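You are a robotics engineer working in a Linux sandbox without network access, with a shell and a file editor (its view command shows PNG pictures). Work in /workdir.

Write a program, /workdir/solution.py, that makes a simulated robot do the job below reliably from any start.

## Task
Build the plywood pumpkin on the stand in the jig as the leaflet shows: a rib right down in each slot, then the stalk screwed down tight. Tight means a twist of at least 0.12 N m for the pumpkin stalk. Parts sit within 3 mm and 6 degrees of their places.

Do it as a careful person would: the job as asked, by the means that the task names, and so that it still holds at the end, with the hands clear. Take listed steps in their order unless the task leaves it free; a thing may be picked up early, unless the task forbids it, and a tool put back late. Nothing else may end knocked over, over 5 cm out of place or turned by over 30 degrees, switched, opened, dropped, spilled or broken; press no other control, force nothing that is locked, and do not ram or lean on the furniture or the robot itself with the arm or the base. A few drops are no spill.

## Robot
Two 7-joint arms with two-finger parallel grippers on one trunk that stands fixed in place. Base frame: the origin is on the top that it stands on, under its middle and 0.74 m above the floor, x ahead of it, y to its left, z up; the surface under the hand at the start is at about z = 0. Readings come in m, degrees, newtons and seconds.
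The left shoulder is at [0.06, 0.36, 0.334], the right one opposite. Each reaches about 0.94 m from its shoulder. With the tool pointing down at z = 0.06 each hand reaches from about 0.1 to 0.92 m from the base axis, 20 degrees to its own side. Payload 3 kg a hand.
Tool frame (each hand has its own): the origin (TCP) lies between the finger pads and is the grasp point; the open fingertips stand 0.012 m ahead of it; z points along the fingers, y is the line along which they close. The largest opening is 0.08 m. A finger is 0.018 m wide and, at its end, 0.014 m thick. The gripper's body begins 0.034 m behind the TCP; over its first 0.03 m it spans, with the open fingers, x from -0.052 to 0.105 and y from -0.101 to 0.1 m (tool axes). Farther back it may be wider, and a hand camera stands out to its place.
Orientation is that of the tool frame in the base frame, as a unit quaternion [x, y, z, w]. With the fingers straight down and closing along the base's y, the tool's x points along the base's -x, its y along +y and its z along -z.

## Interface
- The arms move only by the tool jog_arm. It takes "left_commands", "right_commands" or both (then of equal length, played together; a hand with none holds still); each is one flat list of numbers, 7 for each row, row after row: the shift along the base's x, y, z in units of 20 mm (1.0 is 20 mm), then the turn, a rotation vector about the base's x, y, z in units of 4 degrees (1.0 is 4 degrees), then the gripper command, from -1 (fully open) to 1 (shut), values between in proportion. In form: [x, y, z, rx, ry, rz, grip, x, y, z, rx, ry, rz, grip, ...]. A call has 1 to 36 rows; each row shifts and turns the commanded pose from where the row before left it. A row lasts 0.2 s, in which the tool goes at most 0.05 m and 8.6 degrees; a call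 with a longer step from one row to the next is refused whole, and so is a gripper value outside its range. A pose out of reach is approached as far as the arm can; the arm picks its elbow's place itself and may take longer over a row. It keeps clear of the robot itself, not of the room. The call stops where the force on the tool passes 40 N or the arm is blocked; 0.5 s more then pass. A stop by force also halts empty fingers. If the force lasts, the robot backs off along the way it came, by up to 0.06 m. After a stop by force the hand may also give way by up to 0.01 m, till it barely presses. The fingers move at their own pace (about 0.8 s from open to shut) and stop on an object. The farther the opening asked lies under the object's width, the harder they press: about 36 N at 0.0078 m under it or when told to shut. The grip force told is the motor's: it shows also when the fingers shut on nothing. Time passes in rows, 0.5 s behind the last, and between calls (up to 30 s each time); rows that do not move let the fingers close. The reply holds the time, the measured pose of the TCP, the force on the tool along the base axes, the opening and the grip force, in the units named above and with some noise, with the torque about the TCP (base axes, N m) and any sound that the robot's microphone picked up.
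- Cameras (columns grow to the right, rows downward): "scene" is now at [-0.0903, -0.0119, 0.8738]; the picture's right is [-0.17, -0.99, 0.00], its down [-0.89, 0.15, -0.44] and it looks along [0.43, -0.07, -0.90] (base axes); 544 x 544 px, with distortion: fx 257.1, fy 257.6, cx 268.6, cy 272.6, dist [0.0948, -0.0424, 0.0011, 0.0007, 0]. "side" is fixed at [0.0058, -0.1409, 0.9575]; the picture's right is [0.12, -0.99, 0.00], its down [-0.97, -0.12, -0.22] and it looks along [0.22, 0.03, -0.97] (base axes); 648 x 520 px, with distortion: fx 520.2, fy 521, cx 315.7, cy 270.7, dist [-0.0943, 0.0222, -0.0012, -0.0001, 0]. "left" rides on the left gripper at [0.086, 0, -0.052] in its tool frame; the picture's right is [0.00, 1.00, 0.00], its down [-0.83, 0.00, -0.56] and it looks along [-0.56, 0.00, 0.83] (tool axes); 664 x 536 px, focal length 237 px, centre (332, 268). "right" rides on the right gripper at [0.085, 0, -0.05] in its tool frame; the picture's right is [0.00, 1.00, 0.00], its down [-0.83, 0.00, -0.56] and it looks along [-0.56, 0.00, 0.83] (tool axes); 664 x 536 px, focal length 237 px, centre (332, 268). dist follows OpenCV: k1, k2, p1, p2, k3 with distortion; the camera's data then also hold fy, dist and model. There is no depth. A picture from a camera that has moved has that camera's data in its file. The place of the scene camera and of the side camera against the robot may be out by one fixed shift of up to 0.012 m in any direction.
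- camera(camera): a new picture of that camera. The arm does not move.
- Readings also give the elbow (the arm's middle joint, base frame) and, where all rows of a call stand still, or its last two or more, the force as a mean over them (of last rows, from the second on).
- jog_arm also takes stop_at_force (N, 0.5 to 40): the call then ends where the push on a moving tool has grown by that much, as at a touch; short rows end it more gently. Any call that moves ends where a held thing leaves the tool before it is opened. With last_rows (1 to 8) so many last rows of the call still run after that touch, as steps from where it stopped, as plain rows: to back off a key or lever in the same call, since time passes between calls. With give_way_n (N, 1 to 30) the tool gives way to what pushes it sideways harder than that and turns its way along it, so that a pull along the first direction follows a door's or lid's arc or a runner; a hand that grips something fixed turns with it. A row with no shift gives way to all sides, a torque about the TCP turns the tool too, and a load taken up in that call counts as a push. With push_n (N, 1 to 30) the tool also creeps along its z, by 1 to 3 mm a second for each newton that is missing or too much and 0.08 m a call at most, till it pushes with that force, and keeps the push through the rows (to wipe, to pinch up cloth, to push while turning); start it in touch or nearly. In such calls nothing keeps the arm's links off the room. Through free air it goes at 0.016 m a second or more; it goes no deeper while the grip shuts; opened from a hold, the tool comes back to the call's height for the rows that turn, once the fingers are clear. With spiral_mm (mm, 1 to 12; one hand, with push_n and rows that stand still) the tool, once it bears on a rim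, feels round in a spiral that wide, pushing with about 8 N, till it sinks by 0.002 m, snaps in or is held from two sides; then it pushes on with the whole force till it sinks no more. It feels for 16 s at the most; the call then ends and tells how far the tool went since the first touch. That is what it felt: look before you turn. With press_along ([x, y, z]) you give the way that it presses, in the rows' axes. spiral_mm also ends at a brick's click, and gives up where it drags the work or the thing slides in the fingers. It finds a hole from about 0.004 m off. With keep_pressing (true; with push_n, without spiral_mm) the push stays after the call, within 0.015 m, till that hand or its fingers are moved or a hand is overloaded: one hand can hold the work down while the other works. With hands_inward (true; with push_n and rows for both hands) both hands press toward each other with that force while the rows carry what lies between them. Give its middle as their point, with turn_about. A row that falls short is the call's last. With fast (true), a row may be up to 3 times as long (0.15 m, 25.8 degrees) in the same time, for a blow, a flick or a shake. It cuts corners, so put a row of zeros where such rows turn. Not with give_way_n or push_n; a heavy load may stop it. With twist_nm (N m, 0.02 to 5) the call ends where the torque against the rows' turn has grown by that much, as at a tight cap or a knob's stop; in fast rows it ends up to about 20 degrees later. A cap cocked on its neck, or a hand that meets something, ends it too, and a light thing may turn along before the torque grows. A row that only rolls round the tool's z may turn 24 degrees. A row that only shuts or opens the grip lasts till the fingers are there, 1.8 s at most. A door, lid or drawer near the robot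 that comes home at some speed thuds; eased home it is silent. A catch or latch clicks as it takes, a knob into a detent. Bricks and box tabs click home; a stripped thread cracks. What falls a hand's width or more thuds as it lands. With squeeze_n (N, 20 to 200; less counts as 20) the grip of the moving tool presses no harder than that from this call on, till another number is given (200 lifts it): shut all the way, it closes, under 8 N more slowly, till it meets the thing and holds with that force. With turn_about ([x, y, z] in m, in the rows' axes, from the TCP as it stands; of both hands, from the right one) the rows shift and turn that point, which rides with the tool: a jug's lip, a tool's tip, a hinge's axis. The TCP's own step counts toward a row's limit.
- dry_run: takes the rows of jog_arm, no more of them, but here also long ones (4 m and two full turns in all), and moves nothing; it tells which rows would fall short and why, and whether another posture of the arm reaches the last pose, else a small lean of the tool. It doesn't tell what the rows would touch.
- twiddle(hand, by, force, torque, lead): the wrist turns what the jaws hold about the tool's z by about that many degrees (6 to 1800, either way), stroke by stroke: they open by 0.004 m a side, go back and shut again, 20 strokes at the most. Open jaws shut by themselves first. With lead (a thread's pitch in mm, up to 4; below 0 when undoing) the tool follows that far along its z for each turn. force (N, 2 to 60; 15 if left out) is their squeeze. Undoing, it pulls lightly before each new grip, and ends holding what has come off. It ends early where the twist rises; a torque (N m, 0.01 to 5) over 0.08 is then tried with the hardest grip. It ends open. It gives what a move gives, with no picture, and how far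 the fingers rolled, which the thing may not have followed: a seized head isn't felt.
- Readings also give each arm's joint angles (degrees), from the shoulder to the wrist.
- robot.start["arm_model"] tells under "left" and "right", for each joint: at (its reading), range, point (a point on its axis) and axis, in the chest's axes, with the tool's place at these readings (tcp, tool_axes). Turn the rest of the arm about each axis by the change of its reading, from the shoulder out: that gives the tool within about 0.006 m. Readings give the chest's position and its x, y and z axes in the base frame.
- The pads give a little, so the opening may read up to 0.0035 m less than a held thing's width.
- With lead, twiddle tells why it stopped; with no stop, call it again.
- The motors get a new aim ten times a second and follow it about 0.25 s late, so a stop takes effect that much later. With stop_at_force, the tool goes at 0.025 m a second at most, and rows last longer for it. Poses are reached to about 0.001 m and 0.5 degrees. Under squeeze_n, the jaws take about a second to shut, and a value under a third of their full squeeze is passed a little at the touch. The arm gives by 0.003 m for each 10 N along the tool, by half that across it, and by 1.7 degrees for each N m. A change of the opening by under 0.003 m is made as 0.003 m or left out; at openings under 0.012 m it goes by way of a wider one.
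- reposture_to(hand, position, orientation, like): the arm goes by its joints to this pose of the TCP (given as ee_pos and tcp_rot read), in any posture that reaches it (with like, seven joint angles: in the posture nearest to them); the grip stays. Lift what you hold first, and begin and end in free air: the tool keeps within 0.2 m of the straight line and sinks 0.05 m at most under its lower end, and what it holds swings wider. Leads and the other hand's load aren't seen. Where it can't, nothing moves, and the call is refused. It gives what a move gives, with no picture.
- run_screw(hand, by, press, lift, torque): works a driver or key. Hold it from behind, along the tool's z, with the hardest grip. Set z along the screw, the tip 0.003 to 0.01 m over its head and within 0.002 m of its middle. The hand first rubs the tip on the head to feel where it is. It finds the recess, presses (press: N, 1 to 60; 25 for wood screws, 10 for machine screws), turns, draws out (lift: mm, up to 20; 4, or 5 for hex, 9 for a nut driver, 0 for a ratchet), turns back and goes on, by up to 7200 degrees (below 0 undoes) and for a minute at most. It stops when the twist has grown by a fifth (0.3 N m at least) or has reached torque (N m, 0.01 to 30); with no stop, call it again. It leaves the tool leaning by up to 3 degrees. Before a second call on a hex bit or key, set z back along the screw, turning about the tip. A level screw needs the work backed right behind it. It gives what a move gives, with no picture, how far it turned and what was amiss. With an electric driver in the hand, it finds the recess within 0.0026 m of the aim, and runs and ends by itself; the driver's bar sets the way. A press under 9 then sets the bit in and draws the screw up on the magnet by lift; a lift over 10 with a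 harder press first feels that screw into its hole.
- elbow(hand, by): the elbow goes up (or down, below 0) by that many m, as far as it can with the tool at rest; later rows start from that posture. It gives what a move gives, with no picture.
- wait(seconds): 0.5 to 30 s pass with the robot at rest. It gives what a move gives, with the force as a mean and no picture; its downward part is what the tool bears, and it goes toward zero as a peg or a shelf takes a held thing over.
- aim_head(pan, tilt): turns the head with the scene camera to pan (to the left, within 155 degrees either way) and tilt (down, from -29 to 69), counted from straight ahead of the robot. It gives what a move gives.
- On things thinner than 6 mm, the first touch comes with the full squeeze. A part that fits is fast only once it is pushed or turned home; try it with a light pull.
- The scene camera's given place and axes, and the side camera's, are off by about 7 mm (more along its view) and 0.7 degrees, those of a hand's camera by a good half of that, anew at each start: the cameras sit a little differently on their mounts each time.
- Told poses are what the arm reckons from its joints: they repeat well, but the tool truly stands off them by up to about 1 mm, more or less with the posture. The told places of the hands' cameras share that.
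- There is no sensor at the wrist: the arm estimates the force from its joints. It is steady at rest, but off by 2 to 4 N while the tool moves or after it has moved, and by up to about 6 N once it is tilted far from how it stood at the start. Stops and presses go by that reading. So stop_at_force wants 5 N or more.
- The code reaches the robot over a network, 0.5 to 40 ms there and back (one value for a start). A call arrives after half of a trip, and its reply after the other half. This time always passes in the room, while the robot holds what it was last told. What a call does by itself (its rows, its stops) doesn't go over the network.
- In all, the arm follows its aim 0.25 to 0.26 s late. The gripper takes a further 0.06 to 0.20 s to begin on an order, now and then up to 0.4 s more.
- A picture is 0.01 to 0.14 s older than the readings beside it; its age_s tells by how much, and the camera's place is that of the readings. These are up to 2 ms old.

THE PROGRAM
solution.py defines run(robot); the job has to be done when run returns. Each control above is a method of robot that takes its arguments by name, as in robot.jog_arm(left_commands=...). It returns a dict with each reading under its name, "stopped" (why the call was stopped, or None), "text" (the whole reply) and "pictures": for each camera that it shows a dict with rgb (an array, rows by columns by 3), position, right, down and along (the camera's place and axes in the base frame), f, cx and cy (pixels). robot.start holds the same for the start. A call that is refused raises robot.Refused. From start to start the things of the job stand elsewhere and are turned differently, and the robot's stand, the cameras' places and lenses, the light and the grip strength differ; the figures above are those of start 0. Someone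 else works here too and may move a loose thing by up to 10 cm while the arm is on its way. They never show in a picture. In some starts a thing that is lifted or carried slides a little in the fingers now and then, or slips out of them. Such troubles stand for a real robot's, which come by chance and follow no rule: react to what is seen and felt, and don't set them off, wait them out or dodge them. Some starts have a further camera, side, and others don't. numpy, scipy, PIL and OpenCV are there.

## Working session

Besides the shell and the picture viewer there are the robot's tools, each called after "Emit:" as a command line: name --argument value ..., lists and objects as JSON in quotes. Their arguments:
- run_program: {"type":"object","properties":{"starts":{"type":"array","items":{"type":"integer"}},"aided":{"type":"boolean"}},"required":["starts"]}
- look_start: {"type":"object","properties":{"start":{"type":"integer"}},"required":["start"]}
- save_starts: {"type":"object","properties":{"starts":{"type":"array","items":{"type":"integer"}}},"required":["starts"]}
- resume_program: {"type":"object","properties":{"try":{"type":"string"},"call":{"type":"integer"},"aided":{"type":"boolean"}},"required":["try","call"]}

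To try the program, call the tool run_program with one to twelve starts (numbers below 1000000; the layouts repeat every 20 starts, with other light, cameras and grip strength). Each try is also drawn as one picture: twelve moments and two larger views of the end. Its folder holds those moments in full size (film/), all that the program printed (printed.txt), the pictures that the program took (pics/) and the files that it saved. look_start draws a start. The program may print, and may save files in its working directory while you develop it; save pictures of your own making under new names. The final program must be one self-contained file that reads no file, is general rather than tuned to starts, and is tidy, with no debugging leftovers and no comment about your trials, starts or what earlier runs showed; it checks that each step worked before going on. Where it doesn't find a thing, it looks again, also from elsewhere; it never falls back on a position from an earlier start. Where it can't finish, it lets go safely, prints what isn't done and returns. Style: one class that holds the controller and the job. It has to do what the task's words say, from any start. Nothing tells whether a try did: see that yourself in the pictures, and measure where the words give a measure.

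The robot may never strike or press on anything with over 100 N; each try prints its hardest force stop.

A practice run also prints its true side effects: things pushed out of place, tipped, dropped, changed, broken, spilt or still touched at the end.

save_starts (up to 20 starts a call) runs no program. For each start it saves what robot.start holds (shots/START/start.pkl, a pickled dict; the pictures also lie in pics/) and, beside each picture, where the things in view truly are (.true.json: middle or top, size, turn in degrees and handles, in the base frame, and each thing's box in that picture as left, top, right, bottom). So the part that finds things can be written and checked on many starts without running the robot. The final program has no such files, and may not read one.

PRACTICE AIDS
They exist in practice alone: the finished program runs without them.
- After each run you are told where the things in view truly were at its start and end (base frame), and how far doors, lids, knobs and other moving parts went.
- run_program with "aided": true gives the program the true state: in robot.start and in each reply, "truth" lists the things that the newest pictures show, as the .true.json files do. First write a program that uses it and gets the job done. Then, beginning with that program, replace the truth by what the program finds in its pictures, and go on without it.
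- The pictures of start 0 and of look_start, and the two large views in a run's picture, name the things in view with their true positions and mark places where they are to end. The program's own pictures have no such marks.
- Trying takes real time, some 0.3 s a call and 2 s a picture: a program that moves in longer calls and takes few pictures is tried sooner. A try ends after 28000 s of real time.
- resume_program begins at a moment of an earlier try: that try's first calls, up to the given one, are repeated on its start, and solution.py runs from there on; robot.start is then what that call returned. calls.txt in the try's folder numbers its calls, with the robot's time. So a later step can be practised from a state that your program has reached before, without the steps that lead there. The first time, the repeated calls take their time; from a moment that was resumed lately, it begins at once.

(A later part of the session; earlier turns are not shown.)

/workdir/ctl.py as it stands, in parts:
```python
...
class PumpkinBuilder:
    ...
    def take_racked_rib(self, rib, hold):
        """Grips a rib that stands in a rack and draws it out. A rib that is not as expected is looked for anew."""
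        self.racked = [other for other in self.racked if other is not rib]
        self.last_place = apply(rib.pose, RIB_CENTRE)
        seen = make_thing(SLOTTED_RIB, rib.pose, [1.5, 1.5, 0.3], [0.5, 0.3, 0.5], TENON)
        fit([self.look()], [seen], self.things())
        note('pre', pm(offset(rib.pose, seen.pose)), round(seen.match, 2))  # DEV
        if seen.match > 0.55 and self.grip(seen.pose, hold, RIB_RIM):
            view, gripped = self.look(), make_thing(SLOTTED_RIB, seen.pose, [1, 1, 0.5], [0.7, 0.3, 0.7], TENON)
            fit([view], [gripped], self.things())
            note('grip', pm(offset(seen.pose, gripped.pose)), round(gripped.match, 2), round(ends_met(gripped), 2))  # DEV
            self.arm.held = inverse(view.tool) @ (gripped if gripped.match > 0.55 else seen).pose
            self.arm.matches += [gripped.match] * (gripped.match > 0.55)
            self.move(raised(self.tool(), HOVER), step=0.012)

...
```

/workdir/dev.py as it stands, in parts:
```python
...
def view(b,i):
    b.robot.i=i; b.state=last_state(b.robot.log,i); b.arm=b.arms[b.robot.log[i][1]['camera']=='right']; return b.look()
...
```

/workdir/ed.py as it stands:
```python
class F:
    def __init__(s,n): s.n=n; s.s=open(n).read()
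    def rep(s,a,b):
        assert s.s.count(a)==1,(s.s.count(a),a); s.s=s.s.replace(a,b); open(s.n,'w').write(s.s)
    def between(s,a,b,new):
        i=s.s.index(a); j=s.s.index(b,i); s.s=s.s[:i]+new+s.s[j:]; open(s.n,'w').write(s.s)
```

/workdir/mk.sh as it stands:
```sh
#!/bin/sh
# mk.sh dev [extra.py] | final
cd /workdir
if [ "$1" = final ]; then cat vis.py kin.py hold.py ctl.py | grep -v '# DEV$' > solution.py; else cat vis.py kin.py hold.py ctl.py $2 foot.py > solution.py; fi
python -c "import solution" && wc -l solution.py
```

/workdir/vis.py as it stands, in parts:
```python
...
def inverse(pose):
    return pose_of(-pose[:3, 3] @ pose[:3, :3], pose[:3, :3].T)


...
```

```bash
cd /workdir && cat hold.py kin.py foot.py dev.py tr.sh tr2.sh
```

```text
# ---------------------------------------------------------------- the hand, and the ways it can hold the parts

def hand_pose(position, yaw, lean=0.0):
    """Fingers down, looking toward the heading yaw; a positive lean lifts the camera's side."""
    return pose_of(position, turn(UP, yaw) @ np.diag([-1.0, 1.0, -1.0]) @ turn([0, 1, 0], lean))


def lean_of(pose):
    return np.arccos(np.clip(-pose[..., 2, 2], -1, 1)) / DEG


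def raised(pose, height):
    return shifted(pose, height * UP)


def backed(pose, distance):
    return pose @ pose_of([0, 0, -distance])


def way(start, goal, step, step_degrees):
    """Poses in even steps from start to goal."""
    shift, angle = (goal - start)[:3, 3], Rotation.from_matrix(goal[:3, :3] @ start[:3, :3].T).as_rotvec()
    count = int(max(np.linalg.norm(shift) / step, np.linalg.norm(angle) / DEG / step_degrees)) + 1
    return [pose_of(start[:3, 3] + part * shift, Rotation.from_rotvec(part * angle).as_matrix() @ start[:3, :3])
            for part in np.arange(1, count + 1) / count]


def block(xs, ys, zs, pitch=9):
    """Points (m) on the faces of a block given in mm."""
    axes = [np.linspace(low, high, int((high - low) / pitch) + 2) for low, high in (xs, ys, zs)]
    points = np.stack(np.meshgrid(*axes), -1).reshape(-1, 3)
    return points[((points == points.min(0)) | (points == points.max(0))).any(1)] * MM


HAND_BODY = np.vstack([block((-56, 48), (-105, 105), (-110, -30)), block((48, 111), (-55, 55), (-100, -32)),
                       block((-52, 52), (-52, 52), (-270, -125), 18)])


@cache
def hand_points(opening):
    """Points on the hand and wrist, a few mm outside them but for the fingers' ends."""
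    inner = opening / MM / 2
    one = np.vstack([block((-9, 9), (inner - 3, inner + 17), (4, 12), 6),
                     block((-12, 12), (inner - 3, inner + 19), (-10, 2), 6),
                     block((-13, 13), (inner - 3, inner + 33), (-34, -16))])
    return np.vstack([HAND_BODY, one, one * [1, -1, 1]])


NARROW, WIDE = 0.024, 0.044
# Along the rib's band: x and z in mm, and the direction across the band in degrees.
SPINE = [(21, 110.6, 90), (44, 113, 90), (58, 110.5, 58), (68, 99, 32), (73, 85, 13), (74, 72, 0), (72, 57.5, -12),
         (66, 42.5, -30), (44.5, 25, 90)]


def face_hold(x, z, yaw, lean, cost):
    """The tool in the rib's axes, with a finger on each face."""
    return Record(pose=hand_pose([x * MM, 0, z * MM], yaw, lean), opening=NARROW, widths=(0.004, 0.012), cost=cost,
                  touch=0)


def edge_hold(x, z, across, face, flip, lean):
    """The tool in the rib's axes, coming from one face, with the fingertips on the two edges of the band."""
    closing = flip * np.array([np.cos(across * DEG), 0, np.sin(across * DEG)])
    inward = np.array([0, face, 0])
    rotation = np.stack([np.cross(closing, inward), closing, inward], 1) @ turn([0, 1, 0], lean)
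    pad = np.array(list(product(range(-9, 10), [0], range(-5, 13)))) * MM @ rotation.T
    depth = pad @ inward
    touching = pad[depth > depth.max() - 7 * MM].mean(0)
    position = np.array([x, 0, z]) * MM - touching + inward * (touching @ inward + 3 * MM - depth.max())
    return Record(pose=pose_of(position, rotation), opening=WIDE, widths=(0.009, 0.036),
                  cost=6 + abs(z - 72) / 15 + abs(lean) / 20, touch=0.003)


def stalk_hold(yaw, lean, height, back):
    return Record(pose=backed(hand_pose(height * MM * UP, yaw, lean), back * MM), opening=WIDE, widths=(0.018, 0.03),
                  cost=(lean != 0) * 10 + abs(lean) / 8 + abs(height - 28) / 6 + back / 4, touch=0)


# Holds from which a rib can go into its slot. The camera sees a rib best from the side of its tongue (yaw 0).
TOP_HOLDS = [face_hold(x, z, yaw, lean, abs(lean) / 8 + yaw / 30 + (z - 101) / 6)
             for (x, z), yaw, lean in product([(59, 101), (54, 108), (49, 114)], (0, 180), (0, -7, 7, -14, 14, -24, 24))]
OTHER_HOLDS = ([face_hold(x, z, yaw, lean, 6) for (x, z, _), yaw, lean in product(SPINE, (0, 180), range(0, 360, 15))]
               + [edge_hold(*place, face, flip, lean) for place, face, flip, lean
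                  in product(SPINE, (1, -1), (1, -1), (0, 12, -12, 22, -22, 34, -34, 45, -45))])
STALK_HOLDS = ([stalk_hold(yaw, 0, 28, 0) for yaw in range(0, 360, 15)]
               + [stalk_hold(yaw, lean, height, 0) for yaw, lean, height
                  in product(range(0, 360, 15), (12, -12, 22, -22, 32, -32), (30, 36))]
               + [stalk_hold(yaw, sign * lean, 25, back) for yaw, sign, lean, back
                  in product((0, 180), (1, -1), range(45, 115, 8), (0, 4))])

# In the axes of a hand that holds a rib: where the other hand sees its face, and the room it may take after a slide.
VIEWPOINTS = [inverse(hand_pose(0, 0)) @ hand_pose(-0.03 * UP, yaw, -46) @ pose_of([0.065, 0, -0.172])
              for yaw in (90, -90)]
SLID_RIM = block((-70, 70), (-4, 4), (0, 120), 12)
RIB_RIM = RIB[0].samples[::3, 0]
STALK_RIM = np.vstack([ring(25, 0, 18), ring(12, 42, 6)])
RACK = [prism([box(13, 82, -33, 33)], 0, 20.5, [])]
JIG = [prism([box(-85, 85, -50, 50)], 0, 12, []), prism([box(-50, 50, -85, 85)], 0, 12, [])]


def takers(pose, opening):
    """The top holds that the other hand has room for while one hand is at this pose in the rib's axes."""
    giver = cKDTree(apply(pose, hand_points(opening)))
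    for hold in TOP_HOLDS:
        if giver.query(apply(hold.pose, hand_points(hold.opening)), distance_upper_bound=0.007)[0].min() > 0.007:
            yield hold


def meeting(left, right):
    """The turn of a rib that makes two tools, given in its axes, come down on it from the left and from the right."""
    up, leftward = (v / np.linalg.norm(v) for v in (-(left + right)[:3, 2], (right - left)[:3, 2]))
    return np.stack([np.cross(leftward, up), leftward, up])


def flat_in_fingers(held):
    """A rib's pose in the tool's axes, once shutting fingers have squared it up; small leans are left as they are."""
    normal = held[:3, 1] * np.sign(held[1, 1])
    if abs(held[1, 1]) > np.cos(1.5 * DEG) and abs(inverse(held)[1, 3]) < 1 * MM:
        return held
    squared = pose_of(rotation=Rotation.align_vectors([[0, 1, 0]], [normal])[0].as_matrix()) @ held
    return shifted(squared, [0, -squared[1, 3], 0])


# ---------------------------------------------------------------- the arms

SWIVELS = np.array([0, 20, 40, 65, -25, -55])
REST = np.array([0.0, -15, 0, 65, 0, 130, 0])


def make_arm(start, name):
    """What is known of an arm: its joints, how its camera sits, and what its fingers were last told."""
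    model, chest = start['arm_model'][name], np.array(start['chest position'])
    points = np.array(model['point']) + chest
    return Record(name=name, side=np.sign(points[0, 1]), at=np.array(model['at']), limits=np.array(model['range']).T,
                  points=points, axes=np.array(model['axis']), shoulder=points[0],
                  tool=pose_of(model['tcp'] + chest, np.array(model['tool_axes']).T),
                  elbow_room=abs(points[0, 1]) + 0.13, blocked=False, aim=None, opening=0.08, held=None, rim=None,
                  white=None, eye=None, mount=np.zeros(6), skew=np.zeros(3), sightings=[], matches=[])


def arm_frames(arm, postures):
    """For each posture (seven angles): a point on each joint's axis, the axes, and the tool's pose."""
    frames, points, axes = np.tile(np.eye(4), (len(postures), 1, 1)), [], []
    for point, axis, angles in zip(arm.points, arm.axes, (postures - arm.at).T):
        points.append(frames[:, :3, :3] @ point + frames[:, :3, 3])
        axes.append(frames[:, :3, :3] @ axis)
        step = np.tile(np.eye(4), (len(postures), 1, 1))
        step[:, :3, :3] = Rotation.from_rotvec(np.outer(angles * DEG, axis)).as_matrix()
        step[:, :3, 3] = point - step[:, :3, :3] @ point
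        frames = frames @ step
    return np.stack(points, 1), np.stack(axes, 1), frames @ arm.tool


def elbow_gap(arm, postures):
    """For each posture, how much farther the elbow might stand out to the side."""
    points, axes, _ = arm_frames(arm, postures.reshape(-1, 7))
    gaps = arm.elbow_room - arm.side * points[:, 3, 1] - 0.05 * np.abs(axes[:, 3, 1]) - 0.06
    return gaps.reshape(postures.shape[:-1])


def solve_arm(arm, goals, swivels=SWIVELS):
    """Postures for the goals, one for each angle of the third joint, and how strained each is (inf: out of reach)."""
    shape, free = (len(goals), len(swivels)), [0, 1, 3, 4, 5, 6]
    goals = np.repeat(goals, len(swivels), 0)
    wrists = goals[:, :3, 3] - 0.21 * goals[:, :3, 2] - arm.shoulder
    postures = np.tile([0, 25, 0, 110, 0, 50, 0.0], (len(goals), 1))
    postures[:, 2] = np.tile(swivels, shape[0])
    postures[:, 0] = -arm.side * np.arctan2(wrists[:, 1], wrists[:, 0]) / DEG + 0.8 * postures[:, 2]
    for attempt in range(24):
        points, axes, tools = arm_frames(arm, postures)
        turns = Rotation.from_matrix(goals[:, :3, :3] @ tools[:, :3, :3].transpose(0, 2, 1)).as_rotvec()
        if attempt == 0:
            postures[:, 6] += (turns * axes[:, 6]).sum(1) / DEG
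            continue
        miss = np.c_[(goals - tools)[:, :3, 3], 0.3 * turns]
        slopes = np.concatenate([np.cross(axes, tools[:, None, :3, 3] - points), 0.3 * axes], 2)[:, free]
        step = np.linalg.solve(slopes @ slopes.transpose(0, 2, 1) + 2e-4 * np.eye(6), slopes @ miss[..., None])[..., 0]
        postures[:, free] += step / np.maximum(1, np.abs(step).max(1, keepdims=True) / 0.4) / DEG
    middle = arm.limits.mean(0)
    postures = wrap(postures - middle) + middle
    spare = np.minimum(postures - arm.limits[0] - [0, 0, 0, 18, 0, 0, 0], arm.limits[1] - postures)
    forearm = points[:, 3, None] + np.linspace(0, 1, 6)[:, None] * (points[:, 4] - points[:, 3])[:, None]
    from_trunk = np.linalg.norm(forearm[..., :2], axis=2).min(1)
    from_wall = elbow_gap(arm, postures)
    strain = (((1 - spare / 20).clip(0) ** 2).sum(1) * 4 + np.abs(postures[:, 2] - 10) / 40
              + (np.abs(postures[:, 4]) - 60).clip(0) / 30 + (0.21 - from_trunk).clip(0) / 0.02
              + (0.02 - from_wall).clip(0) / 0.01)
    strain[(spare.min(1) < 2) | (np.linalg.norm(miss, axis=1) > 0.001) | (points[:, 3, 2] < 0.3)] = np.inf
    strain[from_wall < 0] = np.inf
    return postures.reshape(*shape, 7), strain.reshape(shape)


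BALL = np.array([np.array(way) / np.linalg.norm(way) for way in product((-1, 0, 1), repeat=3) if any(way)])


def link_points(arm, postures):
    """For each posture, points on the wrist and on the near half of the forearm."""
    points = arm_frames(arm, postures)[0]
    middles = [points[:, 6]] + [points[:, 4] + part * (points[:, 3] - points[:, 4]) for part in (0, 0.25, 0.5)]
    return np.concatenate([middle[:, None] + 0.065 * BALL for middle in middles], 1)


import pickle, traceback, warnings
warnings.simplefilter('ignore')
np.set_printoptions(suppress=True, linewidth=200, legacy='1.25')
TRACE = []
def pp(T): return f"{np.round(T[:3,3]*1000,1)} {np.round(Rotation.from_matrix(T[:3,:3]).as_euler('xyz',degrees=True),1)}"
def pm(m): return f"{np.round(m[:3]*1000,1)} {np.round(m[3:]/DEG,1)}"
def note(*a): TRACE.append('    ' + ' '.join(str(x) for x in a).replace('np.float64', ''))
class Spy:
    def __init__(s, r):
        s.r = r; s.start = r.start; s.Refused = r.Refused; s.log = []; s.n = 0; s.elbow = 0
    def __getattr__(s, name):
        def f(**k):
            try: r = getattr(s.r, name)(**k); s.n += 1
            except s.Refused as e: TRACE.append(f"  refused {name} {str(e)[:150]}"); raise
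            c = dict(r)
            c['pictures'] = {n: {**p, 'rgb': cv2.imencode('.png', p['rgb'])[1]} for n, p in (r.get('pictures') or {}).items()}
            s.log.append((name, k, c))
            if name == 'dry_run':
                if 'every row' not in r['text']: TRACE.append(f"{s.n} dry no {r['text'][-130:]}") if 'another' not in r['text'] or len(next(iter(k.values()))) > 7 else 0
                return r
            if name == 'camera':
                TRACE.append(f"{s.n} cam"); return r
            h = k.get('hand') or ('left' if 'left_commands' in k else 'right' if 'right_commands' in k else 'left'); p = np.array(r[h + '_ee_pos']); R = Rotation.from_quat(r[h + '_tcp_rot']).as_matrix()
            t = [t for t in r.get('truth', []) if 'rib' in t['name'] or 'stalk' in t['name']]
            t = min(t, key=lambda t: np.linalg.norm(np.array(t['centre']) - p), default=None)
            tt = f"| {t['name'][8:]} {np.round((np.array(t['centre'])-p)@R*1000).astype(int)} z{t['foot_top_z']} y{t['yaw']} t{t['tilt']}" if t and r[h + '_gripper_width'] < 0.026 and np.linalg.norm(np.array(t['centre']) - p) < 0.09 else ''
            ex = [l.replace('(left hand)','').replace('(right hand)','').replace('stopped in ','')[:60] for l in r['text'].split('\n') if not l.startswith(('hardest', 'stops so', 't:', 'left_', 'right_', 'chest', 'head', 'left joints', 'right joints', 'truth'))]
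            s.elbow = min(s.elbow, r['right_elbow'][1])
            TRACE.append(f"{s.n} {name[:3]}{h[0]} t{r['t']} {np.round(p*1000,1)} w{r[h + '_gripper_width']} F{r[h + '_contact_force']} {[x for x in k if 'comm' not in x]} {ex} {tt}")
            return r
        return f
real_run = run
def run(robot):
    spy = Spy(robot)
    try:
        real_run(spy)
    except Exception:
        print(traceback.format_exc()[-900:])
    finally:
        open('trace.txt', 'w').write('\n'.join(TRACE) + '\n')
        pickle.dump((robot.start, spy.log), open('spy.pkl', 'wb'))
        print(spy.elbow, ' '.join([l.split()[0] for l in TRACE if l.startswith('    ') and l.split()[0].isupper() and l.split()[0] not in ('ON',)][:30]), 'pecks', sum(l.startswith('    gap') for l in TRACE))
import pickle,glob,sys,time
exec(''.join(open('/workdir/'+n+'.py').read() for n in ('vis','kin','hold','ctl')))
np.set_printoptions(suppress=True,linewidth=190,legacy='1.25')
def pp(T): return f"{np.round(T[:3,3]*1000,1)} {np.round(Rotation.from_matrix(T[:3,:3]).as_euler('xyz',degrees=True),1)}"
def pm(m): return f"{np.round(m[:3]*1000,1)} {np.round(m[3:]/DEG,1)}"
def note(*a): print('   ',*a)
def spy(run,st=''):
    start,log=pickle.load(open(glob.glob(f'/workdir/runs/{run}*{st}/spy.pkl')[0],'rb')); return start,[None]+log
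def spic(log,i,cam=None):
    P=log[i][2]['pictures']; p=dict(P[cam] if cam else next(iter(P.values()))); p['rgb']=cv2.imdecode(p['rgb'],-1); return p
def last_state(log,i):
    while 'left_ee_pos' not in log[i][2] or log[i][0]=='dry_run': i-=1
    return log[i][2]
def cams(log,name=None): return [i for i in range(1,len(log)) if log[i][0]=='camera' and name in (None,log[i][1]['camera'])]
class Fake:
    Refused=ValueError
    def __init__(s,start,log): s.start,s.log,s.i=start,log,0
    def camera(s,camera): return {'pictures':{camera:spic(s.log,s.i)}}
def builder(run,st=''):
    start,log=spy(run,st); return PumpkinBuilder(Fake(start,log)),log
def view(b,i):
    b.robot.i=i; b.state=last_state(b.robot.log,i); b.arm=b.arms[b.robot.log[i][1]['camera']=='right']; return b.look()
def grid(ims,name,cols=3,labels=None):
    h=max(i.shape[0] for i in ims); w=max(i.shape[1] for i in ims); rows=-(-len(ims)//cols)
    out=np.zeros((rows*h,cols*w,3),np.uint8)
    for k,i in enumerate(ims):
        i=np.ascontiguousarray(i)
        if labels is not None: cv2.putText(i,str(labels[k]),(4,16),0,0.55,(255,255,0),2)
        out[k//cols*h:k//cols*h+i.shape[0],k%cols*w:k%cols*w+i.shape[1]]=i
    cv2.imwrite('/workdir/v/'+name+'.png',out[...,::-1])
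def draw(view,things,others=(),scale=3,box=None,reach=2,gain=1.5):
    im=(255*(view.rgb/255.*gain).clip(0,1)**0.8).astype(np.uint8)
    cam=camera_of(view); E=[]
    for t in things:
        e=find_edges(view,cam,t,[o for o in [*things,*others] if o is not t],reach)
        if e: E.append((e,project(view,cam,apply(t.pose,e.points))))
    if box is None:
        if not E: return im
        P=np.vstack([p for _,p in E]); box=np.r_[(P.min(0)-12).clip(0),P.max(0)+12].astype(int)
    x0,y0,x1,y1=box; im=im[y0:y1,x0:x1]
    if scale>20: scale=scale/max(im.shape[:2])
    im=cv2.resize(im,None,fx=scale,fy=scale,interpolation=cv2.INTER_CUBIC)
    for e,P in E:
        for p,f,m in zip(P,e.found,e.miss):
            q=((p-[x0,y0]+0.5)*scale-0.5)*16
            cv2.circle(im,(int(q[0]),int(q[1])),18,(0,255,0) if f and abs(m)<0.5 else (255,255,0) if f and abs(m)<1 else (255,0,255),-1,cv2.LINE_AA,4)
    return im
def joints(L,lo=1,hi=None,by=20):
    last={}
    for i in range(lo,hi or len(L)):
        n,k,r=L[i]
        if n in('jog_arm','twiddle','reposture_to','elbow'):
            h=k.get('hand') or ('left' if 'left_commands' in k else 'right'); q=np.array(r[h+'_joint angles'])
            if h not in last or np.abs(q-last[h]).max()>by:
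                R=Rotation.from_quat(r[h+'_tcp_rot']).as_matrix(); last[h]=q
                print(i,h[0],np.round(np.array(r[h+'_ee_pos'])*1000).astype(int),int(heading(-R[:,0])),'lean',int(np.arccos(min(1,-R[2,2]))/DEG),q.round().astype(int),np.round(r[h+'_elbow'],2),[l[:150] for l in r['text'].split('\n') if 'reach' in l])
def surveyed(run,st='',both=True):
    """replays the survey from the pictures taken before the first narrowing of the jaws"""
    b,L=builder(run,st)
    end=next((i for i in range(1,len(L)) if L[i][0]=='jog_arm' and min(L[i][2]['left_gripper_width'],L[i][2]['right_gripper_width'])<0.06),len(L))
    for name in ('left','right')[:1+both]:
        V=[view(b,i) for i in cams(L,name) if i<end]
        if not V: continue
        rest=[V[1:],[]] if name=='left' else [V,[]]
        b.look_round=lambda *a,**k: rest.pop(0)
        views=V[:1] if name=='left' else []
        b.calibrate(views,find_stand(V[0],V[0].tool[:3,3],0.4) if name=='left' else b.stand)
        if name=='left': b.take_stock(views); b.views=views
    del b.look_round
    return b,L
def true_rib(L,i): return [t for t in L[i][2]['truth'] if 'rib' in t['name']]
#!/bin/sh
# tr.sh RUNGLOB [regex]: notes and remarkable lines of a trace
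f=$(ls -d /workdir/runs/$1 | tail -1)/trace.txt
awk '/^[0-9]/{n=$1} /^ /{print n, $0} /^[0-9].*(stopped|thud|dry no|reach|left the tool|force)/ && !/\[\] *(\||$)/{print}' $f | sed 's/  */ /g' | grep -E "${2:-.}" | cut -c1-${W:-170}
#!/bin/sh
# tr2.sh RUNGLOB from to : compact full trace
f=$(ls -d /workdir/runs/$1 | tail -1)/trace.txt
awk -v a=$2 -v b=$3 '/^[0-9]/{n=$1} n>=a && n<=b' $f | grep -v "cam$\|VIA\|^ *stand " | sed "s/  */ /g; s/pumpkin//; s/.stop_at_force./saf/; s/the force on the tool changed.*aske*//; s/\['hand', 'like', 'position', 'orientation'\]//; s/\[\] *//g; s/ t[0-9.]* \[/ [/; s/w0.0/w/; s/'push_n', 'spiral_mm', 'press_along'/SP/" | grep -E "${4:-.}" | cut -c1-${W:-150}
```

```bash
cd /workdir && python - <<'E'
from ed import F
F('ctl.py').rep("""            self.arm.held = inverse(view.tool) @ (gripped if gripped.match > 0.55 else seen).pose
            self.arm.matches += [gripped.match] * (gripped.match > 0.55)
""","""            if gripped.match > 0.55:
                seen = gripped
                self.arm.matches.append(gripped.match)
            self.arm.held = inverse(view.tool) @ seen.pose
""")
E
./mk.sh dev; python -m pyflakes solution.py 2>&1 | head; sed -n 1,380p vis.py
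```

```text
1935 solution.py
python3.13: No module named pyflakes
"""Builds the plywood pumpkin: six ribs into the stand, then the stalk screwed down tight."""
from functools import cache
from itertools import product
from types import SimpleNamespace as Record

import cv2
import numpy as np
from scipy.linalg import block_diag
from scipy.spatial import cKDTree
from scipy.spatial.transform import Rotation

MM = 0.001
DEG = np.pi / 180
UP = np.array([0.0, 0.0, 1.0])


# ---------------------------------------------------------------- poses (4 x 4 matrices)

def pose_of(position=(0, 0, 0), rotation=np.eye(3)):
    pose = np.eye(4)
    pose[:3, :3] = rotation
    pose[:3, 3] = position
    return pose


def poses_of(positions, rotation_vectors):
    poses = np.tile(np.eye(4), (len(positions), 1, 1))
    poses[:, :3, :3], poses[:, :3, 3] = Rotation.from_rotvec(rotation_vectors).as_matrix(), positions
    return poses


def turn(axis, degrees):
    return Rotation.from_rotvec(np.asarray(axis, float) * degrees * DEG).as_matrix()


def spin(degrees):
    return pose_of(rotation=turn(UP, degrees))


def shifted(pose, by):
    return pose_of(pose[:3, 3] + by, pose[:3, :3])


def inverse(pose):
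    return pose_of(-pose[:3, 3] @ pose[:3, :3], pose[:3, :3].T)


def apply(pose, points):
    return np.asarray(points) @ pose[:3, :3].T + pose[:3, 3]


def apply_each(poses, points):
    return points @ poses[:, :3, :3].transpose(0, 2, 1) + poses[:, None, :3, 3]


def nudged(pose, step):
    """The pose after a shift and a turn (six numbers) in its own axes."""
    return pose @ pose_of(step[:3], Rotation.from_rotvec(step[3:]).as_matrix())


def offset(start, end):
    """The six numbers that nudge start onto end."""
    change = inverse(start) @ end
    return np.r_[change[:3, 3], Rotation.from_matrix(change[:3, :3]).as_rotvec()]


def heading(vector):
    return np.arctan2(vector[1], vector[0]) / DEG


def wrap(degrees, period=360):
    return (degrees + period / 2) % period - period / 2


def belief(shift_mm, turn_degrees, pivot=(0, 0, 0)):
    """The inverse covariance of a pose whose pivot may shift, and which may turn, by so much in its own axes."""
    lever = np.eye(6)
    lever[:3, 3:] = np.cross(np.eye(3), np.asarray(pivot, float)).T
    lever /= np.r_[np.broadcast_to(shift_mm, 3) * MM, np.broadcast_to(turn_degrees, 3) * DEG][:, None]
    return lever.T @ lever


# ---------------------------------------------------------------- shapes (outlines in mm)

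def prism(rings, low, high, edges=('top', 'bottom', 'sides'), frame=np.eye(4), pitch=2.0):
    """An outline (anticlockwise, holes clockwise) drawn out along z, with samples of the named edges.

    A sample holds a point, the edge's direction and the normals of the two faces that meet there.
    """
    rings = [np.asarray(ring, float) for ring in rings]
    corner, size, cell = rings[0].min(0) - 4, np.ptp(rings[0], axis=0) + 8, 0.25
    filled = np.zeros(np.ceil(size[::-1] / cell).astype(int) + 1, np.uint8)
    cv2.fillPoly(filled, [np.round((ring - corner) / cell * 16).astype(np.int32) for ring in rings], 1, shift=4)
    depth = cv2.distanceTransform(filled, cv2.DIST_L2, 5) - cv2.distanceTransform(1 - filled, cv2.DIST_L2, 5)
    samples = []
    for ring in rings:
        for before, start, end in zip(np.roll(ring, 1, 0), ring, np.roll(ring, -1, 0)):
            length = np.linalg.norm(end - start)
            along = np.r_[(end - start) / length, 0]
            arriving = np.r_[(start - before) / np.linalg.norm(start - before), 0]
            side = np.cross(along, UP)
            count = max(1, round(length / pitch))
            for part in (np.arange(count) + 0.5) / count:
                point = start + part * (end - start)
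                samples += [([*point, z], along, side, face) for name, z, face
                            in (('top', high, UP), ('bottom', low, -UP)) if name in edges]
            count = max(3, round((high - low) / pitch)) if 'sides' in edges else 0
            for part in (np.arange(count) + 1) / (count + 1):
                samples.append(([*start, low + part * (high - low)], UP, np.cross(arriving, UP), side))
    samples = np.array(samples).reshape(-1, 4, 3) @ frame[:3, :3].T
    samples[:, 0] = samples[:, 0] * MM + frame[:3, 3]
    corners = np.array([apply(frame, np.c_[rings[0], np.full(len(rings[0]), z)] * MM) for z in (low, high)])
    return Record(samples=samples, corners=corners, to_local=inverse(frame), depth=depth * cell * MM, cell=cell * MM,
                  low=np.r_[corner, low] * MM, high=np.r_[corner + size, high] * MM)


def circle(radius, count=36, phase=0.0):
    angles = (np.arange(count) * 360 / count + phase) * DEG
    return radius * np.c_[np.cos(angles), np.sin(angles)]


def box(x0, x1, y0, y1):
    return np.array([[x0, y0], [x1, y0], [x1, y1], [x0, y1]], float)


def turned(outline, degrees):
    return np.asarray(outline) @ turn(UP, degrees)[:2, :2].T


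def depth_inside(solid, points):
    """How deep points, given in the solid's axes, lie inside its outline."""
    cells = np.rint((points[..., :2] - solid.low[:2]) / solid.cell).astype(int)
    rows, columns = solid.depth.shape
    return solid.depth[cells[..., 1].clip(0, rows - 1), cells[..., 0].clip(0, columns - 1)]


def hidden_by(solid, pose, points, eye, slack=0.35 * MM):
    """Which of the points the solid hides from the eye."""
    to_local = solid.to_local @ inverse(pose)
    start = apply(to_local, points)
    ray = apply(to_local, eye) - start
    ray[np.abs(ray) < 1e-9] = 1e-9
    a, b = (solid.low + [0, 0, slack] - start) / ray, (solid.high - [0, 0, slack] - start) / ray
    enter, leave = np.minimum(a, b).max(1).clip(0), np.maximum(a, b).min(1).clip(None, 1)
    hidden = leave > enter
    parts = enter[hidden, None] + (leave - enter)[hidden, None] * np.linspace(0, 1, 24)
    way = start[hidden, None] + parts[..., None] * ray[hidden, None]
    hidden[hidden] = (depth_inside(solid, way) > slack).any(1)
    return hidden


SLOT_HEADINGS = np.arange(30, 360, 60)
BASE_TOP, HUB_TOP, STUD_TOP = 21.3, 117.7, 127.0


def stand_shape():
    """The square base with its slots, the post, the notched hub and the stud."""
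    slots = [turned(box(33.8, 55.2, -4.25, 4.25)[::-1], angle) for angle in SLOT_HEADINGS]
    arc = np.linspace(9.1, 50.9, 6) * DEG
    sector = np.r_[[[11.6, -4.25], [11.6, 4.25]], 26.9 * np.c_[np.cos(arc), np.sin(arc)]]
    return [prism([box(-65.9, 65.9, -65.9, 65.9)] + slots, 0, BASE_TOP, ['top']),
            prism([circle(7.5)], BASE_TOP, 103.8, []),
            prism([np.vstack([turned(sector, angle) for angle in SLOT_HEADINGS])], 103.8, HUB_TOP),
            prism([circle(3.05, 16)], HUB_TOP, STUD_TOP - 1, ['sides'])]


# A rib's axes are those of its slot: x outward from the stand's middle, z up from the table.
RIB_OUTLINE = np.array([
    [12.3, 105.3], [14.2, 104.1], [42.2, 103.0], [46.6, 101.9], [51.0, 99.2], [55.1, 94.4], [58.2, 88.2],
    [60.2, 80.6], [61.0, 71.7], [60.1, 62.1], [57.5, 53.4], [53.9, 47.2], [49.2, 42.8], [44.2, 40.7],
    [38.4, 40.1], [27.8, 37.2], [27.8, 22.0], [34.5, 22.0], [34.5, 10.8], [35.5, 9.6], [53.5, 9.6],
    [54.5, 10.8], [54.5, 22.0], [61.8, 22.0], [66.4, 23.8], [69.8, 26.3], [71.5, 29.1], [77.1, 35.6],
    [81.1, 42.9], [84.3, 51.6], [86.3, 61.6], [87.2, 72.9], [86.5, 84.3], [84.7, 93.2], [82.3, 101.0],
    [78.8, 108.2], [74.6, 114.3], [69.6, 119.1], [63.8, 122.5], [57.9, 124.0], [51.9, 124.5], [46.1, 124.0],
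    [41.5, 123.4], [30.6, 117.2], [12.3, 117.1]])
RIB_PLANE = pose_of(rotation=turn([1, 0, 0], 90))
RIB = [prism([RIB_OUTLINE], -3.97, 3.97, frame=RIB_PLANE)]
SLIM_RIB = prism([RIB_OUTLINE], -3.7, 3.7, [], RIB_PLANE)  # for drawing, which adds half a pixel all round
SLOTTED_RIB = RIB + [prism([box(15, 80, -25, 25)], 0, 20.5, [])]
TENON, RIB_MIDDLE, TONGUE = np.array([[44.5, 0, 15], [60, 0, 72], [18, 0, 110]]) * MM
STAND = stand_shape()
STALK = [prism([circle(25.05)], 0, 2.8, ['top', 'bottom']),
         prism([circle(15.0, 6, 3.5)], 7.9, 8.9, ['bottom']),
         prism([circle(12.0, 6)], 2.8, 14.0, []),
         prism([circle(12.0, 6)], 14.0, 38.3, ['sides']),
         prism([circle(11.55, 6, -3.5)], 38.3, 41.7, ['top'])]


LEAFLET_FACE = pose_of([0, 0, 4 * MM], turn([0, 1, 0], -60))
LEAFLET = [prism([box(0, 300, -210, 210)], -4, 0, ['top'], LEAFLET_FACE, pitch=8),
           prism([[[4, 0], [193, 0], [151, 255]]], -208, 208, [], RIB_PLANE)]


def finger(side, opening):
    """The room that one finger takes, in the tool's axes."""
    outline = np.array([[-1, 15], [-1, -14], [10, -45], [44, -45], [19, -3], [17, 15]], float)
    outline = (outline + [opening / MM / 2, 0]) * [side, 1]
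    return prism([outline], -12, 12, (), pose_of(rotation=np.array([[0, 0, 1], [1, 0, 0], [0, 1, 0.0]])))


# ---------------------------------------------------------------- pictures

def white_of(picture):
    """The log colour of the gripper's grey body, which fills the lowest rows of a hand camera's picture."""
    return np.log(np.median(picture['rgb'][-14:, 100:-100], (0, 1)) + 8.0)


def ramp(values, low, high):
    return ((values - low) / (high - low)).clip(0, 1).astype(np.float32)


def place_of(picture):
    axes = np.stack([picture['right'], picture['down'], picture['along']], 1)
    return pose_of(picture['position'], Rotation.from_matrix(axes).as_matrix())


def make_view(picture, arm, told, tool, opening):
    """A hand camera's picture, cut off above the gripper's body, with maps of the colours that matter."""
    rgb = cv2.GaussianBlur(np.asarray(picture['rgb'][:445], np.float32), (0, 0), 0.6)
    red, green, blue = np.moveaxis(np.log(cv2.GaussianBlur(rgb, (0, 0), 0.6) + 8) - arm.white, 2, 0)
    orange = ramp(red - green, 0.38, 0.52)
    view = Record(rgb=rgb, arm=arm, told=told, error=np.zeros(6), f=picture['f'],
                  centre=np.array([picture['cx'], picture['cy']], float), tool=tool,
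                  hand=Record(shape=[finger(1, opening), finger(-1, opening)], pose=tool),
                  light=green.astype(np.float32), orange=orange, wood=ramp(red - green, 0.0, 0.08) * (1 - orange),
                  olive=ramp(green - blue, 0.2, 0.3) * ramp(green - red, -0.03, 0.03),
                  table=ramp(2 * green - red - blue, 0.1, 0.18) * ramp(green - red, 0, 0.06)
                  * ramp(green - blue, 0.32, 0.24))
    view.clear = 1 - outline_of(view, camera_of(view), [view.hand])
    view.clear[[0, -1]] = view.clear[:, [0, -1]] = 0
    return view


def camera_of(view):
    return nudged(nudged(view.told, view.arm.mount), view.error)


def draw_solid(mask, corners):
    """Fills in a solid, given the pixels of the corners of its two faces."""
    low, high = np.rint(corners.clip(-2000, 2000) * 8).astype(np.int32)
    cv2.fillPoly(mask, [low], 1, shift=3)
    for face in np.stack([low, high, np.roll(high, 1, 0), np.roll(low, 1, 0)], 1):
        cv2.fillConvexPoly(mask, face, 1, shift=3)
    return cv2.fillPoly(mask, [high], 1, shift=3)


def outline_of(view, camera, things):
    """A map that is 1 where the things stand in the picture."""
    covered = np.zeros(view.rgb.shape[:2], np.uint8)
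    for thing in things:
        for solid in thing.shape:
            corners = apply(thing.pose, solid.corners)
            if ((corners - camera[:3, 3]) @ camera[:3, 2]).min() > 0.005:
                draw_solid(covered, project(view, camera, corners))
    return covered.astype(np.float32)


def project(view, camera, points):
    local = (points - camera[:3, 3]) @ camera[:3, :3]
    return local[..., :2] / local[..., 2:].clip(1e-3) * view.f + view.centre


def in_picture(view, pixels, margin=4):
    rows, columns = view.rgb.shape[:2]
    return ((pixels > margin) & (pixels < [columns - 1 - margin, rows - 1 - margin])).all(-1)


def read(image, pixels):
    """The image's values at pixels (an array of any shape, columns and rows last)."""
    flat = np.asarray(pixels, np.float32).reshape(-1, 2)
    padded = np.resize(flat, (len(flat) // 512 + 1, 512, 2))
    values = cv2.remap(image, padded, None, cv2.INTER_LINEAR, borderMode=cv2.BORDER_REPLICATE)
    return values.reshape(-1, *image.shape[2:])[:len(flat)].reshape(*pixels.shape[:-1], *image.shape[2:])


def visible(points, eye, things):
    seen = np.ones(len(points), bool)
    for thing in things:
        for solid in thing.shape:
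            seen[seen] = ~hidden_by(solid, thing.pose, points[seen], eye)
    return seen


def visible_edges(view, camera, thing, others):
    """The thing's edge samples that the view shows, and which of them lie on its silhouette."""
    samples = np.concatenate([solid.samples for solid in thing.shape])
    sight = apply(inverse(thing.pose), camera[:3, 3]) - samples[:, 0]
    sight /= np.linalg.norm(sight, axis=1, keepdims=True)
    first, second = (samples[:, 2] * sight).sum(1), (samples[:, 3] * sight).sum(1)
    sharp = (samples[:, 2] * samples[:, 3]).sum(1) < 0.87
    silhouette = (first > 0) != (second > 0)
    convex = (np.cross(samples[:, 2], samples[:, 3]) * samples[:, 1]).sum(1) > 0
    convex |= np.abs((samples[:, 2] * samples[:, 3]).sum(1)) < 1e-6
    keep = (silhouette & convex) | (sharp & (first > 0.2) & (second > 0.2))
    keep &= np.abs((samples[:, 1] * sight).sum(1)) < 0.97
    keep &= in_picture(view, project(view, camera, apply(thing.pose, samples[:, 0])))
    keep[keep] = visible(apply(thing.pose, samples[keep, 0]), camera[:3, 3], [thing, view.hand] + others)
    return samples[keep], silhouette[keep]


def find_edges(view, camera, thing, others, reach):
    """For each visible edge sample, the likeliest edge in the picture across it, within reach pixels."""
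    samples, silhouette = visible_edges(view, camera, thing, others)
    if not len(samples):
        return None
    pixels, ahead, beside = (project(view, camera, apply(thing.pose, samples[:, 0] + step * 1e-4))
                             for step in (0, samples[:, 1], samples[:, 2] + samples[:, 3]))
    along = ahead - pixels
    spacing = np.linalg.norm(along, axis=1) * 20
    along /= np.linalg.norm(along, axis=1, keepdims=True)
    across = along[:, ::-1] * [1, -1]
    across *= np.where((across * (beside - pixels)).sum(1) < 0, -1, 1)[:, None]
    steps = np.arange(-reach - 1.5, reach + 1.6, 0.5)
    line = pixels[:, None] + steps[:, None] * across[:, None]
    profile = sum(read(view.rgb, line + shift * along[:, None]) for shift in (-1, 0, 1)) / 3
    change = profile[:, 2:] - profile[:, :-2]
    level = profile.mean((1, 2))[:, None] + 20
    strength = np.linalg.norm(change + 1.5 * (change - change.mean(2, keepdims=True)), axis=2) / level
    steps = steps[2:-2]
    before, middle, after = strength[:, :-2], strength[:, 1:-1], strength[:, 2:]
    merit = np.minimum(middle, 0.15 + 0.3 * middle) * np.exp(-0.5 * (steps / (0.7 * reach)) ** 2)
    best = np.where((middle >= before) & (middle > after), merit, 0).argmax(1)
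    before, middle, after = (values[np.arange(len(best)), best] for values in (before, middle, after))
    found = (middle >= before) & (middle > after) & (middle > 0.05)
    distance = steps[best] + 0.25 * (before - after) / np.minimum(before - 2 * middle + after, -1e-9) * found
    share = np.minimum(spacing / 2, 1) * np.where(silhouette, 1, 0.5)
    return Record(points=samples[:, 0], across=across, pixels=pixels + distance[:, None] * across, share=share,
                  weight=found * share * np.minimum(middle / 0.25, 1), found=found, miss=-distance,
                  crosswise=silhouette & (np.abs(samples[:, 1, 1]) > 0.99))


def edge_equations(view, camera, thing, edges):
    """The edges' misses in pixels, and how they change with a nudge of the thing and of the camera."""
    local = apply(inverse(camera) @ thing.pose, edges.points)
    miss = ((local[:, :2] / local[:, 2:] * view.f + view.centre - edges.pixels) * edges.across).sum(1)
    slope = np.c_[edges.across, -(edges.across * local[:, :2]).sum(1) / local[:, 2]] * view.f / local[:, 2:]
    own = slope @ (camera[:3, :3].T @ thing.pose[:3, :3])
    return miss, np.c_[own, np.cross(edges.points, own)], -np.c_[slope, np.cross(local, slope)]


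def make_thing(shape, pose, shift_mm, turn_degrees, pivot=(0, 0, 0)):
    """A part that is expected at a pose, give or take a shift of its pivot and a turn about it."""
    return Record(shape=shape, pose=pose, expected=pose, belief=belief(shift_mm, turn_degrees, pivot),
                  match=0.0, seen=0.0, edges=[])


def fit(views, things, others=(), reaches=(4, 3, 2), calibrate=False):
    """Moves the things till their edges meet those in the pictures.

    Leaves in each thing's .match the share of its visible edges that were found where they should be.
    With calibrate, the camera's mount and each view's own small error are fitted too.
    """
    count = len(things)
    beliefs = [thing.belief for thing in things]
    beliefs += [belief(5, 0.5)] + [belief(0.25, 0.04)] * len(views) if calibrate else []
    found = []
    for reach in reaches:
        found = [(v, t, find_edges(view, camera_of(view), thing,
                                   [other for other in [*things, *others] if other is not thing], reach))
                 for v, view in enumerate(views) for t, thing in enumerate(things)]
        found = [entry for entry in found if entry[2]]
        for scale in np.array([0.5, 0.3, 0.2, 0.2]) * reach:
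            state = [offset(thing.expected, thing.pose) for thing in things]
            state += [views[0].arm.mount] + [view.error for view in views] if calibrate else []
            normal = block_diag(*beliefs)
            pull = normal @ np.concatenate(state)
            for v, t, edges in found:
                edges.miss, by_thing, by_camera = edge_equations(views[v], camera_of(views[v]), things[t], edges)
                weight = edges.weight / (1 + (edges.miss / scale) ** 2) ** 2 / (scale + 0.3) ** 2
                blocks = np.array([t, count, count + 1 + v] if calibrate else [t])
                index = (blocks[:, None] * 6 + np.arange(6)).ravel()
                slopes = np.c_[by_thing, by_camera, by_camera][:, :len(index)]
                normal[np.ix_(index, index)] += slopes.T @ (slopes * weight[:, None])
                pull[index] += slopes.T @ (weight * edges.miss)
            step = -np.linalg.solve(normal, pull).reshape(-1, 6)
            for thing, change in zip(things, step):
                thing.pose = nudged(thing.pose, change)
            if calibrate:
                views[0].arm.mount = views[0].arm.mount + step[count]
                for view, change in zip(views, step[count + 1:]):
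```

Emit:
run_program --starts '[28]' --aided true

```text
start 28: the program ran to its end; ended at 547 s after 425 calls; force stops 0; side effects: none; picture: runs/021_start28/film.png
truly, at the start (base frame, m): pumpkin rib middle [0.25, 0.051, 0.067], turned 90.0 degrees; pumpkin rib middle [0.315, 0.051, 0.067], turned 90.0 degrees; pumpkin rib middle [0.38, 0.051, 0.067], turned 90.0 degrees; pumpkin rib middle [0.25, -0.321, 0.067], turned -90.0 degrees; pumpkin rib middle [0.315, -0.321, 0.067], turned -90.0 degrees; pumpkin rib middle [0.38, -0.321, 0.067], turned -90.0 degrees; pumpkin stalk middle [0.067, -0.179, 0.021], turned 42.0 degrees; pumpkin leaflet middle [0.542, -0.126, 0.133], turned -86.0 degrees; slotted oak stand middle [0.315, -0.135, 0.064], turned -90.0 degrees; bow-tie wedge middle [0.345, 0.2, 0.007], turned -20.0 degrees
truly, at the end (base frame, m): pumpkin rib middle [0.271, -0.111, 0.067], turned 151.0 degrees; pumpkin rib middle [0.314, -0.085, 0.067], turned 91.0 degrees; pumpkin rib middle [0.358, -0.109, 0.067], turned 31.0 degrees; pumpkin rib middle [0.272, -0.161, 0.067], turned -148.0 degrees; pumpkin rib middle [0.316, -0.185, 0.067], turned -88.0 degrees; pumpkin rib middle [0.359, -0.159, 0.067], turned -29.0 degrees; pumpkin stalk middle [0.315, -0.135, 0.139], turned 51.0 degrees
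Done: six ribs are down in their slots and the stalk is tight.
-0.396  pecks 6
```

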